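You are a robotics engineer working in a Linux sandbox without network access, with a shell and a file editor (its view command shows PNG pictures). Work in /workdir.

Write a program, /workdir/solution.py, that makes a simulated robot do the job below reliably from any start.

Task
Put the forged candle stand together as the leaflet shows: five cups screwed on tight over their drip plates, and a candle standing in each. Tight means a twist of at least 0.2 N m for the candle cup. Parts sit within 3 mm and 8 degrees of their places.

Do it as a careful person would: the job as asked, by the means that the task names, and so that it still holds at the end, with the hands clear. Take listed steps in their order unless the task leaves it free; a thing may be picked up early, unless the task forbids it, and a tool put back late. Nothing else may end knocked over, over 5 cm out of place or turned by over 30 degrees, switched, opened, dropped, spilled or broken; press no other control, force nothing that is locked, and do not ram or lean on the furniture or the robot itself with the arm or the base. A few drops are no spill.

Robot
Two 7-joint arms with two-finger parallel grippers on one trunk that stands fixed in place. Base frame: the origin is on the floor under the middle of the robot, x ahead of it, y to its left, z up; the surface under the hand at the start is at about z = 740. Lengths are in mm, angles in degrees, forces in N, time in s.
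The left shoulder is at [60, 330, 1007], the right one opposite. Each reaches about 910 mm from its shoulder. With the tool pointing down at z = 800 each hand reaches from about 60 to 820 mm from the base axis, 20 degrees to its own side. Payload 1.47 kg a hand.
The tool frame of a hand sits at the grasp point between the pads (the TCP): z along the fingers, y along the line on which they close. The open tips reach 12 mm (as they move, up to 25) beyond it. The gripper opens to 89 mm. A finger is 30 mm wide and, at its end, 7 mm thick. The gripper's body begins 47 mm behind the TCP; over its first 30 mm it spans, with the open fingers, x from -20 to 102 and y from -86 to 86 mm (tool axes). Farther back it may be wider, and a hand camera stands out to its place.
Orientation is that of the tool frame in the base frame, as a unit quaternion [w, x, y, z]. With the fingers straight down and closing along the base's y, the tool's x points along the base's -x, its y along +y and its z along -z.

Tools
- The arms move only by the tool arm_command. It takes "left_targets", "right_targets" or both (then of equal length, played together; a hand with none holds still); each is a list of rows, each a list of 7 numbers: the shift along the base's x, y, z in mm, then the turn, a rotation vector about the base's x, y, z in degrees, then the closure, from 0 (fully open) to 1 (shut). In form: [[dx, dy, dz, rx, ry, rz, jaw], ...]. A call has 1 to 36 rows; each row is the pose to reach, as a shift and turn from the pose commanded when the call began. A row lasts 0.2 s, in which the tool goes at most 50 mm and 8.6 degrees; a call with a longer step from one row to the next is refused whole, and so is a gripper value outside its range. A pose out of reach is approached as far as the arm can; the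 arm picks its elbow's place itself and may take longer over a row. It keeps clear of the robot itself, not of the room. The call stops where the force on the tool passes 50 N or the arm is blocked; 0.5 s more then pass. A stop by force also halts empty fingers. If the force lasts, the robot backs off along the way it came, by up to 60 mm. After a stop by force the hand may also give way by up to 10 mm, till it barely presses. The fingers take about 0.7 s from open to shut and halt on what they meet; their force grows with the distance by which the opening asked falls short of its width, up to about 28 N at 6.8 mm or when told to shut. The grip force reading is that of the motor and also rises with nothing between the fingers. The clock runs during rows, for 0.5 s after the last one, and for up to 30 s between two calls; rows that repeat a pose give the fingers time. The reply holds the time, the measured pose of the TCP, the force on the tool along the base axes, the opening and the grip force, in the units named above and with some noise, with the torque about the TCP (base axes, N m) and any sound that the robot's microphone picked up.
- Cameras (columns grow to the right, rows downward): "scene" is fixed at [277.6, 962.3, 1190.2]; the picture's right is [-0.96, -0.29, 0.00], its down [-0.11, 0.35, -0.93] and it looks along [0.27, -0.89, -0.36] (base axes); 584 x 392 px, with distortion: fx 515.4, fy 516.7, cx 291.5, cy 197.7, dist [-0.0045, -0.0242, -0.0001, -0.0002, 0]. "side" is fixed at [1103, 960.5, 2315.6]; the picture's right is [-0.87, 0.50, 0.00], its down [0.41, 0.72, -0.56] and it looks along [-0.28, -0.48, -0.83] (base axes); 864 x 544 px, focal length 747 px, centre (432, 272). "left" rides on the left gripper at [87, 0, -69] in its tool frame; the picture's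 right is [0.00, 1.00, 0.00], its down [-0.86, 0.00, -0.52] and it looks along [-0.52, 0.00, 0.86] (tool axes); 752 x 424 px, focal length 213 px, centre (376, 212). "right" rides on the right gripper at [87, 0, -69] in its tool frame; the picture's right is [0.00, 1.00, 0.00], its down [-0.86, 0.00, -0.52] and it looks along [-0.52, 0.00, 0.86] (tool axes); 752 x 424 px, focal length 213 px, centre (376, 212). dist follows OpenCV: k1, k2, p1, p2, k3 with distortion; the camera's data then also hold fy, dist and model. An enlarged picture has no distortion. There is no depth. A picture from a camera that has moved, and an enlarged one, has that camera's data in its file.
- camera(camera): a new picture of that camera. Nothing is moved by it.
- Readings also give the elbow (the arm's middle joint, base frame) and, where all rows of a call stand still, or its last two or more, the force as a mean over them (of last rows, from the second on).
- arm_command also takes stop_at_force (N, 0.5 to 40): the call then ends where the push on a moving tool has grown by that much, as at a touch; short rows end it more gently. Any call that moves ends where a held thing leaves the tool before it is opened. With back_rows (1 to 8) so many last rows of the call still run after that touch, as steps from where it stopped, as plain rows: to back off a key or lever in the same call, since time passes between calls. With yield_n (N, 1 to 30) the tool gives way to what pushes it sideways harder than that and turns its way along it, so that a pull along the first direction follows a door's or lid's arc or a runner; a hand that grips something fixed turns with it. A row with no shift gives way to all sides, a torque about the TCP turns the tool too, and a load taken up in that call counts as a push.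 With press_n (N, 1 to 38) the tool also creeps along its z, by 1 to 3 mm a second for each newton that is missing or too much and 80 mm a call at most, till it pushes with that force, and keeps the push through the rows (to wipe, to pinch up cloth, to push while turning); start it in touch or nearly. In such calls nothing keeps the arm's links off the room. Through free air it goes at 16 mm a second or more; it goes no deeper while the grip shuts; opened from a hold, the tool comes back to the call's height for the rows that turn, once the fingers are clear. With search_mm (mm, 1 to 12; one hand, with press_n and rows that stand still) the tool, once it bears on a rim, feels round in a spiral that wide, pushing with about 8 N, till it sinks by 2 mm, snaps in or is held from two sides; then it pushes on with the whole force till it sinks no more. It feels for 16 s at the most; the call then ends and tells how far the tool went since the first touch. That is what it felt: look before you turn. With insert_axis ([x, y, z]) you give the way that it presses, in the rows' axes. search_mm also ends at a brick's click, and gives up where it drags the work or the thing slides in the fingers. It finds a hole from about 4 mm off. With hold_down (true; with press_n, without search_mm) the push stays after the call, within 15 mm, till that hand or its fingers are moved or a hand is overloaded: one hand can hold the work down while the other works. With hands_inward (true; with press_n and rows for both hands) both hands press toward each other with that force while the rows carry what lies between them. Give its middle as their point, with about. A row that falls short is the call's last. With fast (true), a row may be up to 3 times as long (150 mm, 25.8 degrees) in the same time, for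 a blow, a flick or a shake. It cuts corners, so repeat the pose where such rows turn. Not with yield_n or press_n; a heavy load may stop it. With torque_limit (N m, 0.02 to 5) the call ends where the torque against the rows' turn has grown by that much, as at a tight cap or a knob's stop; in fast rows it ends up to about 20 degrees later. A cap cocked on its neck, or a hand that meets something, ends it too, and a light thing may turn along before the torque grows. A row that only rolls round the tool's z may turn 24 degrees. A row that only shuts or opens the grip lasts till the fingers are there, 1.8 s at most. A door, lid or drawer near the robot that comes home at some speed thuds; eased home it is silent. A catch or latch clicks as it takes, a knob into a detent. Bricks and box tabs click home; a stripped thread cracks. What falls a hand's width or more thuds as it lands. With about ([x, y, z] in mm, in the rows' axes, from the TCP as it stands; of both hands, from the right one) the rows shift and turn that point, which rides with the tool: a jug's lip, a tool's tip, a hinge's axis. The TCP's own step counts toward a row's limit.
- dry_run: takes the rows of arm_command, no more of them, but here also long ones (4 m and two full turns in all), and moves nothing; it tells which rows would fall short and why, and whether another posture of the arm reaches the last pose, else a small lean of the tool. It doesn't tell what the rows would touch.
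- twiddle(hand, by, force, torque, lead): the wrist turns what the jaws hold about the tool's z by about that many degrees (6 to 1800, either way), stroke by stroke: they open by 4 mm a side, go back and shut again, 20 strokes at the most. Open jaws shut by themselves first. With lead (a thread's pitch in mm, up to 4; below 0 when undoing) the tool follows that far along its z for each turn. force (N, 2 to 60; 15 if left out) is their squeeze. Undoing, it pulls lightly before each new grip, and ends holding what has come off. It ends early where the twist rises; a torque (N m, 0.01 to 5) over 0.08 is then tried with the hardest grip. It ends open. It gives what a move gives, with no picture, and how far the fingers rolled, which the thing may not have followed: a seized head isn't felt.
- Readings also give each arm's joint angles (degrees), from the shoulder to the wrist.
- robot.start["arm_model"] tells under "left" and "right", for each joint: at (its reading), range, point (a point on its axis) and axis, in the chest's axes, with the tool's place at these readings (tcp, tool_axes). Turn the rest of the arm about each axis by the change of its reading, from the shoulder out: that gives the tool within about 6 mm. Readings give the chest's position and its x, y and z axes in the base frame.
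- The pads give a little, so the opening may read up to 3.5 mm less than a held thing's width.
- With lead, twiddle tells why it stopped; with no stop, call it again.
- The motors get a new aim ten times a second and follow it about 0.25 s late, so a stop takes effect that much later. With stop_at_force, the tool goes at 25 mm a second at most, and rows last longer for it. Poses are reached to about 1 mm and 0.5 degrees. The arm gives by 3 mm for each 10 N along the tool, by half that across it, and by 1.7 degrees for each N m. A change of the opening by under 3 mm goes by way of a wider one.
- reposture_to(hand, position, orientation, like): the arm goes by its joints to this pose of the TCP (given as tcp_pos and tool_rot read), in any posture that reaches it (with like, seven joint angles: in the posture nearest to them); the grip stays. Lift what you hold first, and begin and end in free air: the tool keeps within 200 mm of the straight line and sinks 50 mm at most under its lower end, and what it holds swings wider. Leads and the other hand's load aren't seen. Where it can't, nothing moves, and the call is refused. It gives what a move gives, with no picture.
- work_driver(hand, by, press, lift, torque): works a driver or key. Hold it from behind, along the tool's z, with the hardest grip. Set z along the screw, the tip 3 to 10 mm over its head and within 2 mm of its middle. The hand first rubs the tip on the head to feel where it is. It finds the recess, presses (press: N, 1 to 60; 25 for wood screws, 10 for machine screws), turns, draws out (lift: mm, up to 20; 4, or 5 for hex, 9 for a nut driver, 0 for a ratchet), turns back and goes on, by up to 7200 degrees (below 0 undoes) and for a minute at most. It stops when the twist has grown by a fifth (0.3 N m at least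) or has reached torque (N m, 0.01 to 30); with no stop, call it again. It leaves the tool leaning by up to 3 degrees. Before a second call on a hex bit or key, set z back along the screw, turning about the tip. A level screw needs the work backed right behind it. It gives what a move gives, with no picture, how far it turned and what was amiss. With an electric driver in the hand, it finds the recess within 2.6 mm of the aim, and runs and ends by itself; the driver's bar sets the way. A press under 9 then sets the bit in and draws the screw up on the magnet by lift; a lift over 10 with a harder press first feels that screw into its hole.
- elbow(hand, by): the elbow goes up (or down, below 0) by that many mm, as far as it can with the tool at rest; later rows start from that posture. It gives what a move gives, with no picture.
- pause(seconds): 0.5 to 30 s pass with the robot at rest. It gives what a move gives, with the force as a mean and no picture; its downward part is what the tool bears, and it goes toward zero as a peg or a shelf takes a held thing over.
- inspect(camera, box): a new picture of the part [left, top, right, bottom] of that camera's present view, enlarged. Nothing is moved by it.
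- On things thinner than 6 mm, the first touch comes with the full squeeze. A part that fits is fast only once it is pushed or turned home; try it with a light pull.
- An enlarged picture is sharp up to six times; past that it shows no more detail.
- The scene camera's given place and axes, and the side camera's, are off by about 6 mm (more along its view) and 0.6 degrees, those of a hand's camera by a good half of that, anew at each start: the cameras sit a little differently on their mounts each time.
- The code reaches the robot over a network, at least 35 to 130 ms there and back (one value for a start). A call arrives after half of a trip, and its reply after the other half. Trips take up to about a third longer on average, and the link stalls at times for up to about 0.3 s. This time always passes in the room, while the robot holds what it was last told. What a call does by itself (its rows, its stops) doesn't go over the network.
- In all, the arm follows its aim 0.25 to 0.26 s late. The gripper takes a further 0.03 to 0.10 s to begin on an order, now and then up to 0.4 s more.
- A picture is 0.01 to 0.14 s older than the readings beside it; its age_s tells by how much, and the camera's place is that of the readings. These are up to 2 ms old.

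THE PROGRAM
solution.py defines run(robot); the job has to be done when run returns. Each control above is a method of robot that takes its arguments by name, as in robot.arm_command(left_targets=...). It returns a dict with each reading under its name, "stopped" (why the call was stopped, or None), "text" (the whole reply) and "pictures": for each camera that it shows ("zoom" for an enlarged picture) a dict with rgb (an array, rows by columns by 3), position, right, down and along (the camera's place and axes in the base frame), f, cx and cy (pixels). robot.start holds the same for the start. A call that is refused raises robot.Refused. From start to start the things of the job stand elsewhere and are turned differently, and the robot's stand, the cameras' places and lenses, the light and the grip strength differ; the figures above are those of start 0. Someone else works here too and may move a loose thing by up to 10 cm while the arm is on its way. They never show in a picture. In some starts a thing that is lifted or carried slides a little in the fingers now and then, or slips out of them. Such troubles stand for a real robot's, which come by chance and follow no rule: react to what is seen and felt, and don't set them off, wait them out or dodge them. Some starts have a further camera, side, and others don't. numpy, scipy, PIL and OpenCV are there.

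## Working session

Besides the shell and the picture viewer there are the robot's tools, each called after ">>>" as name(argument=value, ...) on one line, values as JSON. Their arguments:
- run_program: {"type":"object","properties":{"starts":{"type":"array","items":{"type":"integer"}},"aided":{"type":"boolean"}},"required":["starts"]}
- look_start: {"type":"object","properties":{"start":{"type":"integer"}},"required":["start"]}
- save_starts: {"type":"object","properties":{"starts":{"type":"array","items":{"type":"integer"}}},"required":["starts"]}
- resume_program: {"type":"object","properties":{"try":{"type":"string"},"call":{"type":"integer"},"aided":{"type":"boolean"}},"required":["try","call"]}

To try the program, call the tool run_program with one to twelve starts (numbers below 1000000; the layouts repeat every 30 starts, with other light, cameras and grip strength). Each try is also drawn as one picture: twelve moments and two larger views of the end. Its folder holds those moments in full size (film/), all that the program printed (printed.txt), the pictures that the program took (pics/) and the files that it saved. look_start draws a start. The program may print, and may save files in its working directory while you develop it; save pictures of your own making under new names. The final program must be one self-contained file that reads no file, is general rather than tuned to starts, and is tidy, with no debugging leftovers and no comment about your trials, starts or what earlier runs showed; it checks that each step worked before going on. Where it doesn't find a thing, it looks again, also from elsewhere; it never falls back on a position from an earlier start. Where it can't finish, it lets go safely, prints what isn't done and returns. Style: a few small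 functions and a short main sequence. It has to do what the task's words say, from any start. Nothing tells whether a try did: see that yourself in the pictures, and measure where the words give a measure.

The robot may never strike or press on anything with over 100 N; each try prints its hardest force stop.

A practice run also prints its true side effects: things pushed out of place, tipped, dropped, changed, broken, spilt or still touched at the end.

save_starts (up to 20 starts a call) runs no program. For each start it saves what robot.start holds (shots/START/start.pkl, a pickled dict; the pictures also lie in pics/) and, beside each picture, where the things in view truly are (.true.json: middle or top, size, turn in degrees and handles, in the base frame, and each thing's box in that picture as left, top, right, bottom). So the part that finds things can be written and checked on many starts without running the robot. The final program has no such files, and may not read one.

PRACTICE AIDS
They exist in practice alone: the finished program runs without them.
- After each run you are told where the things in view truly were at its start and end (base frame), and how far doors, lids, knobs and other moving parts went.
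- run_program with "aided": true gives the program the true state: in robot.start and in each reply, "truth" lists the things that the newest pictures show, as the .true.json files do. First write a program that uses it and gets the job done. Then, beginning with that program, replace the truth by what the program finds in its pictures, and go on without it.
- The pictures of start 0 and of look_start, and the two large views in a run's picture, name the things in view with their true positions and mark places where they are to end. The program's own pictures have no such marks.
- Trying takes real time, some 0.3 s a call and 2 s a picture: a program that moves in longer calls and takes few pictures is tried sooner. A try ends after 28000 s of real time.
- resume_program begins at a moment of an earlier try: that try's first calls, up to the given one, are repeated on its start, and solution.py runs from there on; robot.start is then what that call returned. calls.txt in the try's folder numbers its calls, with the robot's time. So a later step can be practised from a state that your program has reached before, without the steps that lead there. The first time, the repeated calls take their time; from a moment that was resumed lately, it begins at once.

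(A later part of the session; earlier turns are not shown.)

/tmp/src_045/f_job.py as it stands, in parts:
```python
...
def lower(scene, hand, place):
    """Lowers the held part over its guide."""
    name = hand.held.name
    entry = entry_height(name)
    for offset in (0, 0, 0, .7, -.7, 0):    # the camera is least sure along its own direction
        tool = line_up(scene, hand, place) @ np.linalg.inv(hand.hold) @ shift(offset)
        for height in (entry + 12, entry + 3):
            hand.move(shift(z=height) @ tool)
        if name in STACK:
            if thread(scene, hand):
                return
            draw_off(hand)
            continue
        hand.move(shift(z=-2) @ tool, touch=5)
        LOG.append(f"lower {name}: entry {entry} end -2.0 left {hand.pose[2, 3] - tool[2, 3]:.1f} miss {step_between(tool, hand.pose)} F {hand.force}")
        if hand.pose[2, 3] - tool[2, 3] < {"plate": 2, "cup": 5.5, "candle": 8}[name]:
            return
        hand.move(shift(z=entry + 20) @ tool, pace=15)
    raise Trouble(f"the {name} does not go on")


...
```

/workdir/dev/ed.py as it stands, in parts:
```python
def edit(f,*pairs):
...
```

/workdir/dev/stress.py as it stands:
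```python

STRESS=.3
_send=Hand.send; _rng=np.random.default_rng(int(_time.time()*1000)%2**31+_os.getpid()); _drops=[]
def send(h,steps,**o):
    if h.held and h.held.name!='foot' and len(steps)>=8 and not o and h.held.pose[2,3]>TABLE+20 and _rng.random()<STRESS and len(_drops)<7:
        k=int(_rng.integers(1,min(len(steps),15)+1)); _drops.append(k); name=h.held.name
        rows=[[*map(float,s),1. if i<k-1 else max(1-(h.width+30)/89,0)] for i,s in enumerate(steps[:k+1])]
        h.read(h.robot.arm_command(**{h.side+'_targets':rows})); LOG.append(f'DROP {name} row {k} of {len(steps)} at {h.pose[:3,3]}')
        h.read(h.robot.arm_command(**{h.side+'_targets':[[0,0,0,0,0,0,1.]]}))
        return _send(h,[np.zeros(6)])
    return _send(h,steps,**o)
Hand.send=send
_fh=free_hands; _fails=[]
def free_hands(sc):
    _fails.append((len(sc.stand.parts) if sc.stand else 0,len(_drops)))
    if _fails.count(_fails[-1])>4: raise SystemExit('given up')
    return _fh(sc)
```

```bash
cd /workdir && grep -E "c(19[6-9]|2[0-3][0-9])\]" runs/045_start87/log.txt | sed -E 's/^\[[0-9]+s //; s/ +/ /g' | cut -c1-130 | head -24; echo; grep -E "c(25[4-9]|2[6-8][0-9])\]" runs/041_start70/log.txt | sed -E 's/^\[[0-9]+s //; s/ +/ /g' | cut -c1-130 | head -15
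```

```text
c196] fit#30 sight 1.03 at [ 675.8 -144.6 756. ] moved [ 0.2 -0.3 0. 0. 0. 0. ]
c202] fit#31 check_hold 1.03 at [404.5 -62.4 983.3] moved [0.8 0.6 1.8 0.7 0.6 0. ]
c202] fit#32 line_up 0.60 at [403.6 -62.1 740. ] moved [ 1.3 -0.1 0. 0. 0. 0. ]
c205] lower plate: entry 10 end -2.0 left 10.6 miss [ 1.7 1. 10.6 0.2 0. -0.1] F [0.3 0.1 0.3]
c208] fit#33 check_hold 0.99 at [401.9 -61.9 982.5] moved [-0.3 -0.1 -0. -1.6 2.5 -0.4]
c208] fit#34 line_up 0.65 at [402.6 -62.8 740. ] moved [ 0.3 -0.8 0. 0. 0. 0. ]
c211] lower plate: entry 10 end -2.0 left 10.8 miss [-0.2 -1.2 10.8 -0. -0. 0.2] F [-0.5 -1.1 0.9]
c214] fit#35 check_hold 1.06 at [399.6 -63.1 983. ] moved [-0. -0.1 0.2 0.5 -0.5 -0.1]
c214] fit#36 line_up 0.70 at [402.3 -62.8 740. ] moved [-0.1 -0.8 0. 0. 0. 0. ]
c217] lower plate: entry 10 end -2.0 left 11.2 miss [ 0.2 0.4 11.2 -0.1 -0.1 0.1] F [ 0.3 1.7 -0.5]
c220] fit#37 check_hold 1.07 at [399.9 -63.1 982.2] moved [ 0. 0.1 0.1 0.4 -0.2 -0.1]
c220] fit#38 line_up 0.68 at [402.3 -63.1 740. ] moved [-0. -1.1 0. 0. 0. 0. ]
c223] lower plate: entry 10 end -2.0 left 10.5 miss [-1. -0.5 10.5 0.1 0. 0.2] F [-0.5 0.5 -0.1]
c226] fit#39 check_hold 1.04 at [400.5 -63.3 980.8] moved [-0.2 0. 0.3 0.6 -0. -0.4]
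c226] fit#40 line_up 0.65 at [402.4 -62.7 740. ] moved [ 0.1 -0.8 0. 0. 0. 0. ]
c229] lower plate: entry 10 end -2.0 left 10.5 miss [-0.1 0.7 10.5 -0.1 0. -0.2] F [ 0. 0.9 -0.2]
c232] fit#41 check_hold 1.01 at [400.7 -62.8 983.6] moved [-0. -0.1 -0. -0. 0.2 -0.3]
c232] fit#42 line_up 0.64 at [402.1 -63.1 740. ] moved [-0.2 -1.2 0. 0. 0. 0. ]
c235] lower plate: entry 10 end -2.0 left 0.7 miss [ 0.6 0.4 0.7 0. -0. -0.3] F [0. 0.8 0. ]
c239] fit#43 confirm 0.93 at [403.1 -62.4 930.8] moved [ 0.8 -0.4 0.8 0.5 0.1 -0. ]
c239] confirm plate: score 0.93 off [ 0.8 -0.4 0.8 0.5 0.1 -0. ]
c239] mount plate cpu 118
c239] take plate right [ 668.5 -234.1 774.3] yaw 15 tilt 0

c254] fit#35 sight 1.02 at [661. -67.6 756. ] moved [0.7 0. 0. 0. 0. 0. ]
c260] fit#36 check_hold 1.04 at [382.2 82.1 985.6] moved [ 0.6 0.3 -0.7 -0.6 -0.2 0.4]
c260] fit#37 line_up 0.67 at [383.6 82.3 740. ] moved [ 0.5 -0.6 0. 0. 0. 0. ]
c263] lower plate: entry 10 end -2.0 left 10.5 miss [ 1.7 -0.7 10.5 0.1 0. -0.2] F [ 0.3 0.9 -0.4]
c266] fit#38 check_hold 1.03 at [382.7 83.5 981.2] moved [ 0.1 0. 0.3 -0.7 0.4 -0.1]
c266] fit#39 line_up 0.72 at [382.9 82.3 740. ] moved [-0.1 -0.6 0. 0. 0. 0. ]
c269] lower plate: entry 10 end -2.0 left 10.9 miss [-0.4 0.6 10.9 0.2 -0.2 0.2] F [ 0.1 0.7 -1.4]
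c272] fit#40 check_hold 0.95 at [382.3 82.2 982.8] moved [ 0.1 0. -0.3 -1.4 1. -0.1]
c272] fit#41 line_up 0.66 at [382.7 82.3 740. ] moved [-0.3 -0.6 0. 0. 0. 0. ]
c275] lower plate: entry 10 end -2.0 left 10.4 miss [-1. -0.9 10.4 -0.3 -0. -0. ] F [-0.1 -0.4 0.8]
c278] fit#42 check_hold 0.92 at [383.2 81.1 982.2] moved [ 0.1 0.1 0.3 0.1 -0.1 0.2]
c278] fit#43 line_up 0.73 at [382.7 82.4 740. ] moved [-0.3 -0.5 0. 0. 0. 0. ]
c281] lower plate: entry 10 end -2.0 left 0.7 miss [1.6 0.2 0.7 0.2 0. 0.3] F [ 0.8 -0.2 0. ]
c285] fit#44 confirm 0.96 at [385. 83.5 931.2] moved [ 2. 0.6 1.2 0.7 0.6 -0. ]
c285] confirm plate: score 0.96 off [ 2. 0.6 1.2 0.7 0.6 -0. ]
```

```bash
cd /workdir && python3 - <<'E'
import sys
sys.path.insert(0,'dev')
from ed import edit
edit('src/f_job.py',("    for offset in (0, 0, 0, .7, -.7, 0):    # the camera","    for offset in (0, 0, 0, .7, -.7, 0, 1.2, -1.2, 0):      # the camera"))
edit('dev/stress.py',("STRESS=.3","STRESS=.12"),("len(_drops)<7","len(_drops)<4"))
E
sh dev/build.sh dev/stress.py; cp -r src /tmp/src_046
```

```text
(no output)
```

>>> run_program(starts=[78,79,80,81,60,63])

```text
start 78: the program ran to its end; ended at 2067 s after 798 calls; force stops 0; side effects: none; picture: runs/046_start78/film.png
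truly, at the start (base frame, mm): candle stand foot middle [686.0, 176.0, 840.0], turned -80.0 degrees; twisted sleeve middle [670.0, 339.0, 771.0], turned 64.0 degrees; long scrolled arm middle [807.0, 431.0, 768.0], turned -63.0 degrees; brass collar middle [694.0, 470.0, 753.0], turned -17.0 degrees; short scrolled arm middle [451.0, 489.0, 765.0], turned -100.0 degrees; bright spindle middle [484.0, 216.0, 763.0], turned 46.0 degrees; drip plate middle [697.0, 34.0, 760.0], turned -116.0 degrees; candle middle [571.0, 567.0, 791.0], turned -88.0 degrees; drip plate middle [658.0, -47.0, 760.0], turned -116.0 degrees; candle middle [572.0, 511.0, 791.0], turned -88.0 degrees; drip plate middle [619.0, -128.0, 760.0], turned -116.0 degrees; candle middle [574.0, 455.0, 791.0], turned -88.0 degrees; drip plate middle [750.0, -42.0, 760.0], turned -116.0 degrees; candle middle [575.0, 399.0, 791.0], turned -88.0 degrees; drip plate middle [710.0, -123.0, 760.0], turned -116.0 degrees; candle middle [577.0, 343.0, 791.0], turned -88.0 degrees
truly, at the end (base frame, mm): candle stand foot middle [382.0, 61.0, 840.0], turned -81.0 degrees; twisted sleeve middle [382.0, 62.0, 795.0], turned 26.0 degrees; long scrolled arm middle [382.0, 61.0, 854.0], turned -80.0 degrees; brass collar middle [382.0, 61.0, 855.0], turned -128.0 degrees; short scrolled arm middle [382.0, 61.0, 893.0], turned -171.0 degrees; bright spindle middle [380.0, 61.0, 907.0], turned -13.0 degrees; drip plate middle [468.0, 76.0, 912.0], turned -111.0 degrees; candle middle [382.0, 61.0, 990.0], turned 161.0 degrees; drip plate middle [382.0, 61.0, 934.0], turned 166.0 degrees; candle middle [468.0, 75.0, 968.0], turned -154.0 degrees; drip plate middle [295.0, 47.0, 912.0], turned -80.0 degrees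; candle middle [295.0, 48.0, 968.0], turned 160.0 degrees; drip plate middle [360.0, 184.0, 876.0], turned -91.0 degrees; candle middle [403.0, -62.0, 932.0], turned 176.0 degrees; drip plate middle [402.0, -62.0, 876.0], turned -80.0 degrees; candle middle [361.0, 184.0, 932.0], turned -64.0 degrees
Trouble: the cup left the fingers
Trouble: the collar left the fingers
Trouble: the cup left the fingers
Trouble: no hand can take the cup
Trouble: the cup left the fingers
The candle stand is together.

start 79: the program crashed; ended at 2546 s after 1045 calls; force stops 0; side effects: none; picture: runs/046_start79/film.png
truly, at the start (base frame, mm): candle stand foot middle [739.0, -21.0, 840.0], turned -79.0 degrees; twisted sleeve middle [511.0, 47.0, 771.0], turned 26.0 degrees; long scrolled arm middle [850.0, 117.0, 768.0], turned -179.0 degrees; brass collar middle [731.0, 219.0, 753.0], turned -8.0 degrees; short scrolled arm middle [768.0, 439.0, 765.0], turned 62.0 degrees; bright spindle middle [640.0, 513.0, 763.0], turned 54.0 degrees; drip plate middle [684.0, -189.0, 760.0], turned -88.0 degrees; candle middle [585.0, 365.0, 791.0], turned -120.0 degrees; drip plate middle [687.0, -279.0, 760.0], turned -88.0 degrees; candle middle [557.0, 316.0, 791.0], turned -120.0 degrees; drip plate middle [690.0, -369.0, 760.0], turned -88.0 degrees; candle middle [529.0, 268.0, 791.0], turned -120.0 degrees; drip plate middle [765.0, -231.0, 760.0], turned -88.0 degrees; candle middle [502.0, 219.0, 791.0], turned -120.0 degrees; drip plate middle [768.0, -321.0, 760.0], turned -88.0 degrees; candle middle [474.0, 170.0, 791.0], turned -120.0 degrees
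truly, at the end (base frame, mm): candle stand foot middle [423.0, 39.0, 840.0], turned -79.0 degrees; twisted sleeve middle [423.0, 39.0, 795.0], turned 25.0 degrees; long scrolled arm middle [422.0, 39.0, 854.0], turned 101.0 degrees; brass collar middle [423.0, 39.0, 855.0], turned -36.0 degrees; short scrolled arm middle [423.0, 39.0, 893.0], turned 11.0 degrees; bright spindle middle [423.0, 39.0, 907.0], turned 12.0 degrees; drip plate middle [423.0, 39.0, 934.0], turned -62.0 degrees; candle middle [442.0, 499.0, 751.0], turned 88.0 degrees; drip plate middle [509.0, 56.0, 912.0], turned -49.0 degrees; candle middle [510.0, 56.0, 968.0], turned -169.0 degrees; drip plate middle [447.0, -83.0, 876.0], turned -34.0 degrees; candle middle [336.0, 22.0, 968.0], turned 176.0 degrees; drip plate middle [336.0, 22.0, 912.0], turned -62.0 degrees; candle middle [446.0, -85.0, 932.0], turned 176.0 degrees; drip plate middle [398.0, 161.0, 876.0], turned -34.0 degrees; candle middle [398.0, 161.0, 932.0], turned -154.0 degrees
Trouble: the cup left the fingers
Trouble: stopped in row 1 (right hand): the held thing left the tool; the commanded pose is now the measured one
Trouble: the cup left the fingers
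Trouble: the cup left the fingers
Trouble: the cup left the fingers
Trouble: the cup left the fingers
Trouble: the candle left the fingers
Trouble: the right arm has met something
Trouble: the right arm has met something
Trouble: no hand can take the candle
Trouble: the fingers missed the candle
given up

start 80: the program crashed; ended at 2398 s after 871 calls; force stops 2, the hardest at 50 N; side effects: none; picture: runs/046_start80/film.png
truly, at the start (base frame, mm): candle stand foot middle [801.0, 124.0, 840.0], turned -81.0 degrees; twisted sleeve middle [436.0, 87.0, 771.0], turned -52.0 degrees; long scrolled arm middle [938.0, 307.0, 768.0], turned 158.0 degrees; brass collar middle [381.0, 131.0, 753.0], turned -93.0 degrees; short scrolled arm middle [617.0, 364.0, 765.0], turned 80.0 degrees; bright spindle middle [670.0, 197.0, 763.0], turned -62.0 degrees; drip plate middle [735.0, -182.0, 760.0], turned -128.0 degrees; candle middle [517.0, 415.0, 791.0], turned -91.0 degrees; drip plate middle [679.0, -253.0, 760.0], turned -128.0 degrees; candle middle [515.0, 359.0, 791.0], turned -91.0 degrees; drip plate middle [624.0, -324.0, 760.0], turned -128.0 degrees; candle middle [514.0, 303.0, 791.0], turned -91.0 degrees; drip plate middle [770.0, -267.0, 760.0], turned -128.0 degrees; candle middle [513.0, 247.0, 791.0], turned -91.0 degrees; drip plate middle [714.0, -338.0, 760.0], turned -128.0 degrees; candle middle [512.0, 191.0, 791.0], turned -91.0 degrees
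truly, at the end (base frame, mm): candle stand foot middle [383.0, -56.0, 840.0], turned -53.0 degrees; twisted sleeve middle [384.0, -56.0, 795.0], turned -75.0 degrees; long scrolled arm middle [383.0, -55.0, 854.0], turned 127.0 degrees; brass collar middle [383.0, -56.0, 855.0], turned -111.0 degrees; short scrolled arm middle [383.0, -55.0, 893.0], turned 37.0 degrees; bright spindle middle [383.0, -55.0, 907.0], turned -99.0 degrees; drip plate middle [453.0, -2.0, 912.0], turned -98.0 degrees; candle middle [454.0, -3.0, 968.0], turned -144.0 degrees; drip plate middle [383.0, -55.0, 934.0], turned -99.0 degrees; candle middle [314.0, -109.0, 968.0], turned 156.0 degrees; drip plate middle [313.0, -108.0, 912.0], turned -98.0 degrees; candle middle [458.0, -155.0, 932.0], turned -99.0 degrees; drip plate middle [307.0, 44.0, 876.0], turned -97.0 degrees; candle middle [308.0, 44.0, 932.0], turned -99.0 degrees; drip plate middle [458.0, -155.0, 876.0], turned -66.0 degrees; candle middle [281.0, 47.0, 751.0], turned -73.0 degrees
Trouble: the plate left the fingers
Trouble: the cup left the fingers
Trouble: the candle left the fingers
Trouble: stopped in row 1 (right hand): the force on the tool passed its limit at 50 N (the readings are from after the stop); the commanded pose is now the measured one
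Trouble: stopped in row 1 (right hand): the force on the tool passed its limit at 50 N (the readings are from after the stop); the commanded pose is now the measured one
Trouble: no hand can take the candle
Trouble: no hand can take the candle
Trouble: no hand can take the candle
given up

start 81: the program ran to its end; ended at 1991 s after 750 calls; force stops 0; side effects: none; picture: runs/046_start81/film.png
truly, at the start (base frame, mm): candle stand foot middle [628.0, 19.0, 840.0], turned 163.0 degrees; twisted sleeve middle [783.0, 186.0, 771.0], turned -150.0 degrees; long scrolled arm middle [890.0, 301.0, 768.0], turned 109.0 degrees; brass collar middle [483.0, 58.0, 753.0], turned 7.0 degrees; short scrolled arm middle [673.0, 396.0, 765.0], turned 80.0 degrees; bright spindle middle [832.0, 95.0, 763.0], turned -169.0 degrees; drip plate middle [656.0, -156.0, 760.0], turned -92.0 degrees; candle middle [473.0, 398.0, 791.0], turned -84.0 degrees; drip plate middle [652.0, -246.0, 760.0], turned -92.0 degrees; candle middle [479.0, 342.0, 791.0], turned -84.0 degrees; drip plate middle [648.0, -336.0, 760.0], turned -92.0 degrees; candle middle [485.0, 286.0, 791.0], turned -84.0 degrees; drip plate middle [734.0, -204.0, 760.0], turned -92.0 degrees; candle middle [491.0, 231.0, 791.0], turned -84.0 degrees; drip plate middle [730.0, -294.0, 760.0], turned -92.0 degrees; candle middle [498.0, 175.0, 791.0], turned -84.0 degrees
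truly, at the end (base frame, mm): candle stand foot middle [378.0, 60.0, 840.0], turned 164.0 degrees; twisted sleeve middle [379.0, 59.0, 795.0], turned -178.0 degrees; long scrolled arm middle [378.0, 59.0, 854.0], turned 163.0 degrees; brass collar middle [378.0, 59.0, 855.0], turned 1.0 degrees; short scrolled arm middle [378.0, 60.0, 893.0], turned -107.0 degrees; bright spindle middle [378.0, 60.0, 907.0], turned 159.0 degrees; drip plate middle [377.0, 60.0, 934.0], turned -43.0 degrees; candle middle [378.0, 60.0, 990.0], turned -146.0 degrees; drip plate middle [402.0, 144.0, 912.0], turned -49.0 degrees; candle middle [403.0, 143.0, 968.0], turned -71.0 degrees; drip plate middle [497.0, 23.0, 876.0], turned 151.0 degrees; candle middle [352.0, -25.0, 968.0], turned -86.0 degrees; drip plate middle [353.0, -25.0, 912.0], turned -107.0 degrees; candle middle [498.0, 24.0, 932.0], turned -70.0 degrees; drip plate middle [259.0, 94.0, 876.0], turned 5.0 degrees; candle middle [258.0, 95.0, 932.0], turned -147.0 degrees
Trouble: the plate left the fingers
Trouble: the plate left the fingers
Trouble: the fingers missed the plate
Trouble: stopped in row 3 (right hand): the held thing left the tool; the commanded pose is now the measured one
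Trouble: the plate left the fingers
Trouble: the plate left the fingers
The candle stand is together.

start 60: the program ran to its end; ended at 1838 s after 686 calls; force stops 0; side effects: none; picture: runs/046_start60/film.png
truly, at the start (base frame, mm): candle stand foot middle [687.0, 2.0, 840.0], turned -68.0 degrees; twisted sleeve middle [898.0, 204.0, 771.0], turned 28.0 degrees; long scrolled arm middle [771.0, 278.0, 768.0], turned -87.0 degrees; brass collar middle [511.0, 71.0, 753.0], turned -136.0 degrees; short scrolled arm middle [679.0, 440.0, 765.0], turned 91.0 degrees; bright spindle middle [688.0, 252.0, 763.0], turned 15.0 degrees; drip plate middle [585.0, -196.0, 760.0], turned -60.0 degrees; candle middle [521.0, 377.0, 791.0], turned -88.0 degrees; drip plate middle [631.0, -274.0, 760.0], turned -60.0 degrees; candle middle [523.0, 321.0, 791.0], turned -88.0 degrees; drip plate middle [676.0, -351.0, 760.0], turned -60.0 degrees; candle middle [525.0, 265.0, 791.0], turned -88.0 degrees; drip plate middle [677.0, -195.0, 760.0], turned -60.0 degrees; candle middle [527.0, 209.0, 791.0], turned -88.0 degrees; drip plate middle [722.0, -272.0, 760.0], turned -60.0 degrees; candle middle [529.0, 153.0, 791.0], turned -88.0 degrees
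truly, at the end (base frame, mm): candle stand foot middle [404.0, -56.0, 840.0], turned -42.0 degrees; twisted sleeve middle [404.0, -56.0, 795.0], turned 5.0 degrees; long scrolled arm middle [405.0, -56.0, 854.0], turned -42.0 degrees; brass collar middle [405.0, -56.0, 855.0], turned 140.0 degrees; short scrolled arm middle [404.0, -56.0, 893.0], turned -133.0 degrees; bright spindle middle [404.0, -56.0, 907.0], turned -28.0 degrees; drip plate middle [405.0, -56.0, 934.0], turned -43.0 degrees; candle middle [405.0, -56.0, 990.0], turned -131.0 degrees; drip plate middle [344.0, -121.0, 912.0], turned -28.0 degrees; candle middle [464.0, 9.0, 968.0], turned -86.0 degrees; drip plate middle [312.0, 28.0, 876.0], turned 33.0 degrees; candle middle [344.0, -121.0, 968.0], turned -101.0 degrees; drip plate middle [463.0, 8.0, 912.0], turned -28.0 degrees; candle middle [497.0, -140.0, 932.0], turned -85.0 degrees; drip plate middle [497.0, -140.0, 876.0], turned -19.0 degrees; candle middle [312.0, 28.0, 932.0], turned -116.0 degrees
Trouble: the foot left the fingers
Trouble: the cup left the fingers
Trouble: the cup left the fingers
The candle stand is together.

start 63: the program ran to its end; ended at 1888 s after 719 calls; force stops 0; side effects: none; picture: runs/046_start63/film.png
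truly, at the start (base frame, mm): candle stand foot middle [687.0, 111.0, 840.0], turned 35.0 degrees; twisted sleeve middle [599.0, 603.0, 771.0], turned 129.0 degrees; long scrolled arm middle [886.0, 373.0, 768.0], turned -17.0 degrees; brass collar middle [537.0, 508.0, 753.0], turned -111.0 degrees; short scrolled arm middle [899.0, 193.0, 765.0], turned -62.0 degrees; bright spindle middle [700.0, 306.0, 763.0], turned -2.0 degrees; drip plate middle [700.0, -51.0, 760.0], turned -108.0 degrees; candle middle [398.0, 447.0, 791.0], turned -83.0 degrees; drip plate middle [671.0, -136.0, 760.0], turned -108.0 degrees; candle middle [405.0, 391.0, 791.0], turned -83.0 degrees; drip plate middle [643.0, -221.0, 760.0], turned -108.0 degrees; candle middle [412.0, 336.0, 791.0], turned -83.0 degrees; drip plate middle [762.0, -119.0, 760.0], turned -108.0 degrees; candle middle [419.0, 280.0, 791.0], turned -83.0 degrees; drip plate middle [733.0, -204.0, 760.0], turned -108.0 degrees; candle middle [426.0, 224.0, 791.0], turned -83.0 degrees
truly, at the end (base frame, mm): candle stand foot middle [400.0, -60.0, 840.0], turned 34.0 degrees; twisted sleeve middle [399.0, -60.0, 795.0], turned 30.0 degrees; long scrolled arm middle [400.0, -60.0, 854.0], turned 35.0 degrees; brass collar middle [400.0, -60.0, 855.0], turned 167.0 degrees; short scrolled arm middle [400.0, -60.0, 893.0], turned -55.0 degrees; bright spindle middle [400.0, -60.0, 907.0], turned -56.0 degrees; drip plate middle [350.0, 12.0, 912.0], turned -55.0 degrees; candle middle [400.0, -60.0, 990.0], turned -154.0 degrees; drip plate middle [400.0, -60.0, 934.0], turned -89.0 degrees; candle middle [349.0, 12.0, 968.0], turned 167.0 degrees; drip plate middle [450.0, -131.0, 912.0], turned -135.0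 degrees; candle middle [450.0, -131.0, 968.0], turned -99.0 degrees; drip plate middle [502.0, 11.0, 876.0], turned -89.0 degrees; candle middle [503.0, 12.0, 932.0], turned -124.0 degrees; drip plate middle [297.0, -130.0, 876.0], turned -59.0 degrees; candle middle [296.0, -130.0, 932.0], turned -69.0 degrees
Trouble: the cup left the fingers
Trouble: the cup left the fingers
Trouble: the candle left the fingers
Trouble: the candle left the fingers
The candle stand is together.
```

```bash
cd /workdir; python3 dev/sum.py 046 | cut -c1-140 | grep -v "lower cup\|lower plate\|low:"; grep -h "thread.*False" runs/046_*/log.txt | cut -c1-130
```

```text
## 046_start60 [1838s c686] end cpu 359 rss 335
   [c110] found 20 of 20 
   [c399] DROP cup row 10 of 11 at [ 497.4 -138.9 948.1]
   [c451] found 8 of 8 cup [ 540 -136 757] 97 0.83*; plate [ 532 -218 740] 2 1.40*
   [c520] DROP cup row 7 of 22 at [ 435.4 -312.2 1022.1]
## 046_start63 [1888s c719] end cpu 356 rss 335
   [c62] DROP cup row 1 of 14 at [422. -31.4 815. ]
   [c348] DROP cup row 5 of 14 at [515.4 119.7 969.1]
   [c517] DROP candle row 1 of 20 at [420.6 219.6 912.3]
   [c590] DROP candle row 1 of 11 at [426.8 250.2 890.3]
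   [c638] found 4 of 4 
## 046_start78 [2067s c798] end cpu 443 rss 321
   [c51] DROP cup row 8 of 11 at [ 405. -192. 842.2]
   [c96] found 20 of 20 
   [c193] DROP collar row 11 of 19 at [497.1 212.9 946. ]
   [c238] found 18 of 18 
   [c386] DROP cup row 12 of 12 at [ 378. 60.7 1007.8]
   [c442] found 10 of 10 cup [1105 -245 753] 93 0.64*; 
   [c545] TROUBLE no hand can take the cup
   [c588] found 6 of 6 cup [510 168 753] 90 1.19*
   [c629] DROP cup row 6 of 22 at [ 515. -244.1 1053.2]
   [c632] NOTE right hand out of reach, approached as far as the arm can: row 3 (row 3: joint 5, 6 at its end (1 is at the shoulder); short 
## 046_start79 [2546s c1045] TROUBLE the fingers missed the candle
   [c375] found 10 of 10 cup [ 568 -109 753] 89 1.26*; 
   [c502] DROP cup row 15 of 22 at [ 437.2 65. 1051.8]
   [c549] found 6 of 6 cup [ 678 -133 753] 90 1.01*; 
   [c583] DROP cup row 2 of 22 at [ 487.4 -242.7 918.6]
   [c639] DROP cup row 8 of 22 at [ 473.5 -176. 1053.7]
   [c686] found 6 of 6 cup [ 549 -361 753] 90 1.26*; 
   [c794] DROP candle row 12 of 15 at [ 435.6 65.4 1047.8]
   [c848] found 1 of 1 candle [288 199 744] 80 1.07*
   [c853] NOTE the right forearm leant on something, up to 18 N
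   [c853] TROUBLE the right arm has met something
   [c854] NOTE the right forearm leant on something, up to 18 N
   [c854] TROUBLE the right arm has met something
   [c903] found 1 of 1 candle [290 195 762] 98 1.03*
   [c972] TROUBLE no hand can take the candle
   [c1021] found 1 of 1 candle [508 547 747] 84 1.16*
   [c1045] TROUBLE the fingers missed the candle
## 046_start80 [2398s c871] TROUBLE no hand can take the candle
   [c247] DROP plate row 3 of 12 at [ 637.8 -285.7 850.1]
   [c299] found 12 of 12 plate [ 686 -317 748] 7 1.22*; 
   [c416] DROP cup row 7 of 10 at [ 486.4 -143. 944.5]
   [c539] DROP candle row 9 of 11 at [ 302.1 40.3 1001.7]
   [c584] found 5 of 5 candle [242 33 747] 80 0.84*; 
   [c659] NOTE stopped in row 1 (right hand): the force on the tool passed its limit at 50 N (the readings are from after the stop); the com
   [c659] TROUBLE stopped in row 1 (right hand): the force on the tool passed its limit at 50 N (the readings are from after the stop); the 
   [c707] found 1 of 1 candle [241 32 745] 79 0.82*
   [c712] NOTE stopped in row 1 (right hand): the force on the tool passed its limit at 50 N (the readings are from after the stop); the com
   [c712] TROUBLE stopped in row 1 (right hand): the force on the tool passed its limit at 50 N (the readings are from after the stop); the 
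   [c759] found 1 of 1 candle [325 61 753] 90 0.83*
   [c765] TROUBLE no hand can take the candle
   [c812] found 1 of 1 candle [242 32 746] 79 0.82*
   [c818] TROUBLE no hand can take the candle
   [c865] found 1 of 1 candle [241 33 746] 81 0.81*
   [c871] TROUBLE no hand can take the candle
## 046_start81 [1991s c750] end cpu 380 rss 334
   [c198] DROP plate row 1 of 14 at [ 657.1 -153.3 869.2]
   [c291] DROP plate row 4 of 16 at [ 627.7 -151.9 857.8]
   [c340] found 13 of 13 plate [ 678 -178 749] 5 1.14*; 
   [c346] TROUBLE the fingers missed the plate
   [c390] found 13 of 13 plate [ 669 -197 747] 7 1.22*; 
   [c414] DROP plate row 13 of 14 at [497. 25.1 939.9]
   [c465] found 12 of 12 plate [534 -45 739] 1 1.31*; 
   [c490] DROP plate row 15 of 22 at [ 486.9 -102.1 1014.1]
   [c543] found 11 of 11 plate [ 512 -127 740] 1 1.54*; 
[482s c179] thread long arm: False base 176.1 end 116.5 aside [-0.4  1.3 -0.3] F [ 1.4 -1.1 -3.9]
[480s c169] thread long arm: False base 160.9 end 116.8 aside [ 0.8 -0.   0.5] F [-0.1 -0.5 -3.8]
```

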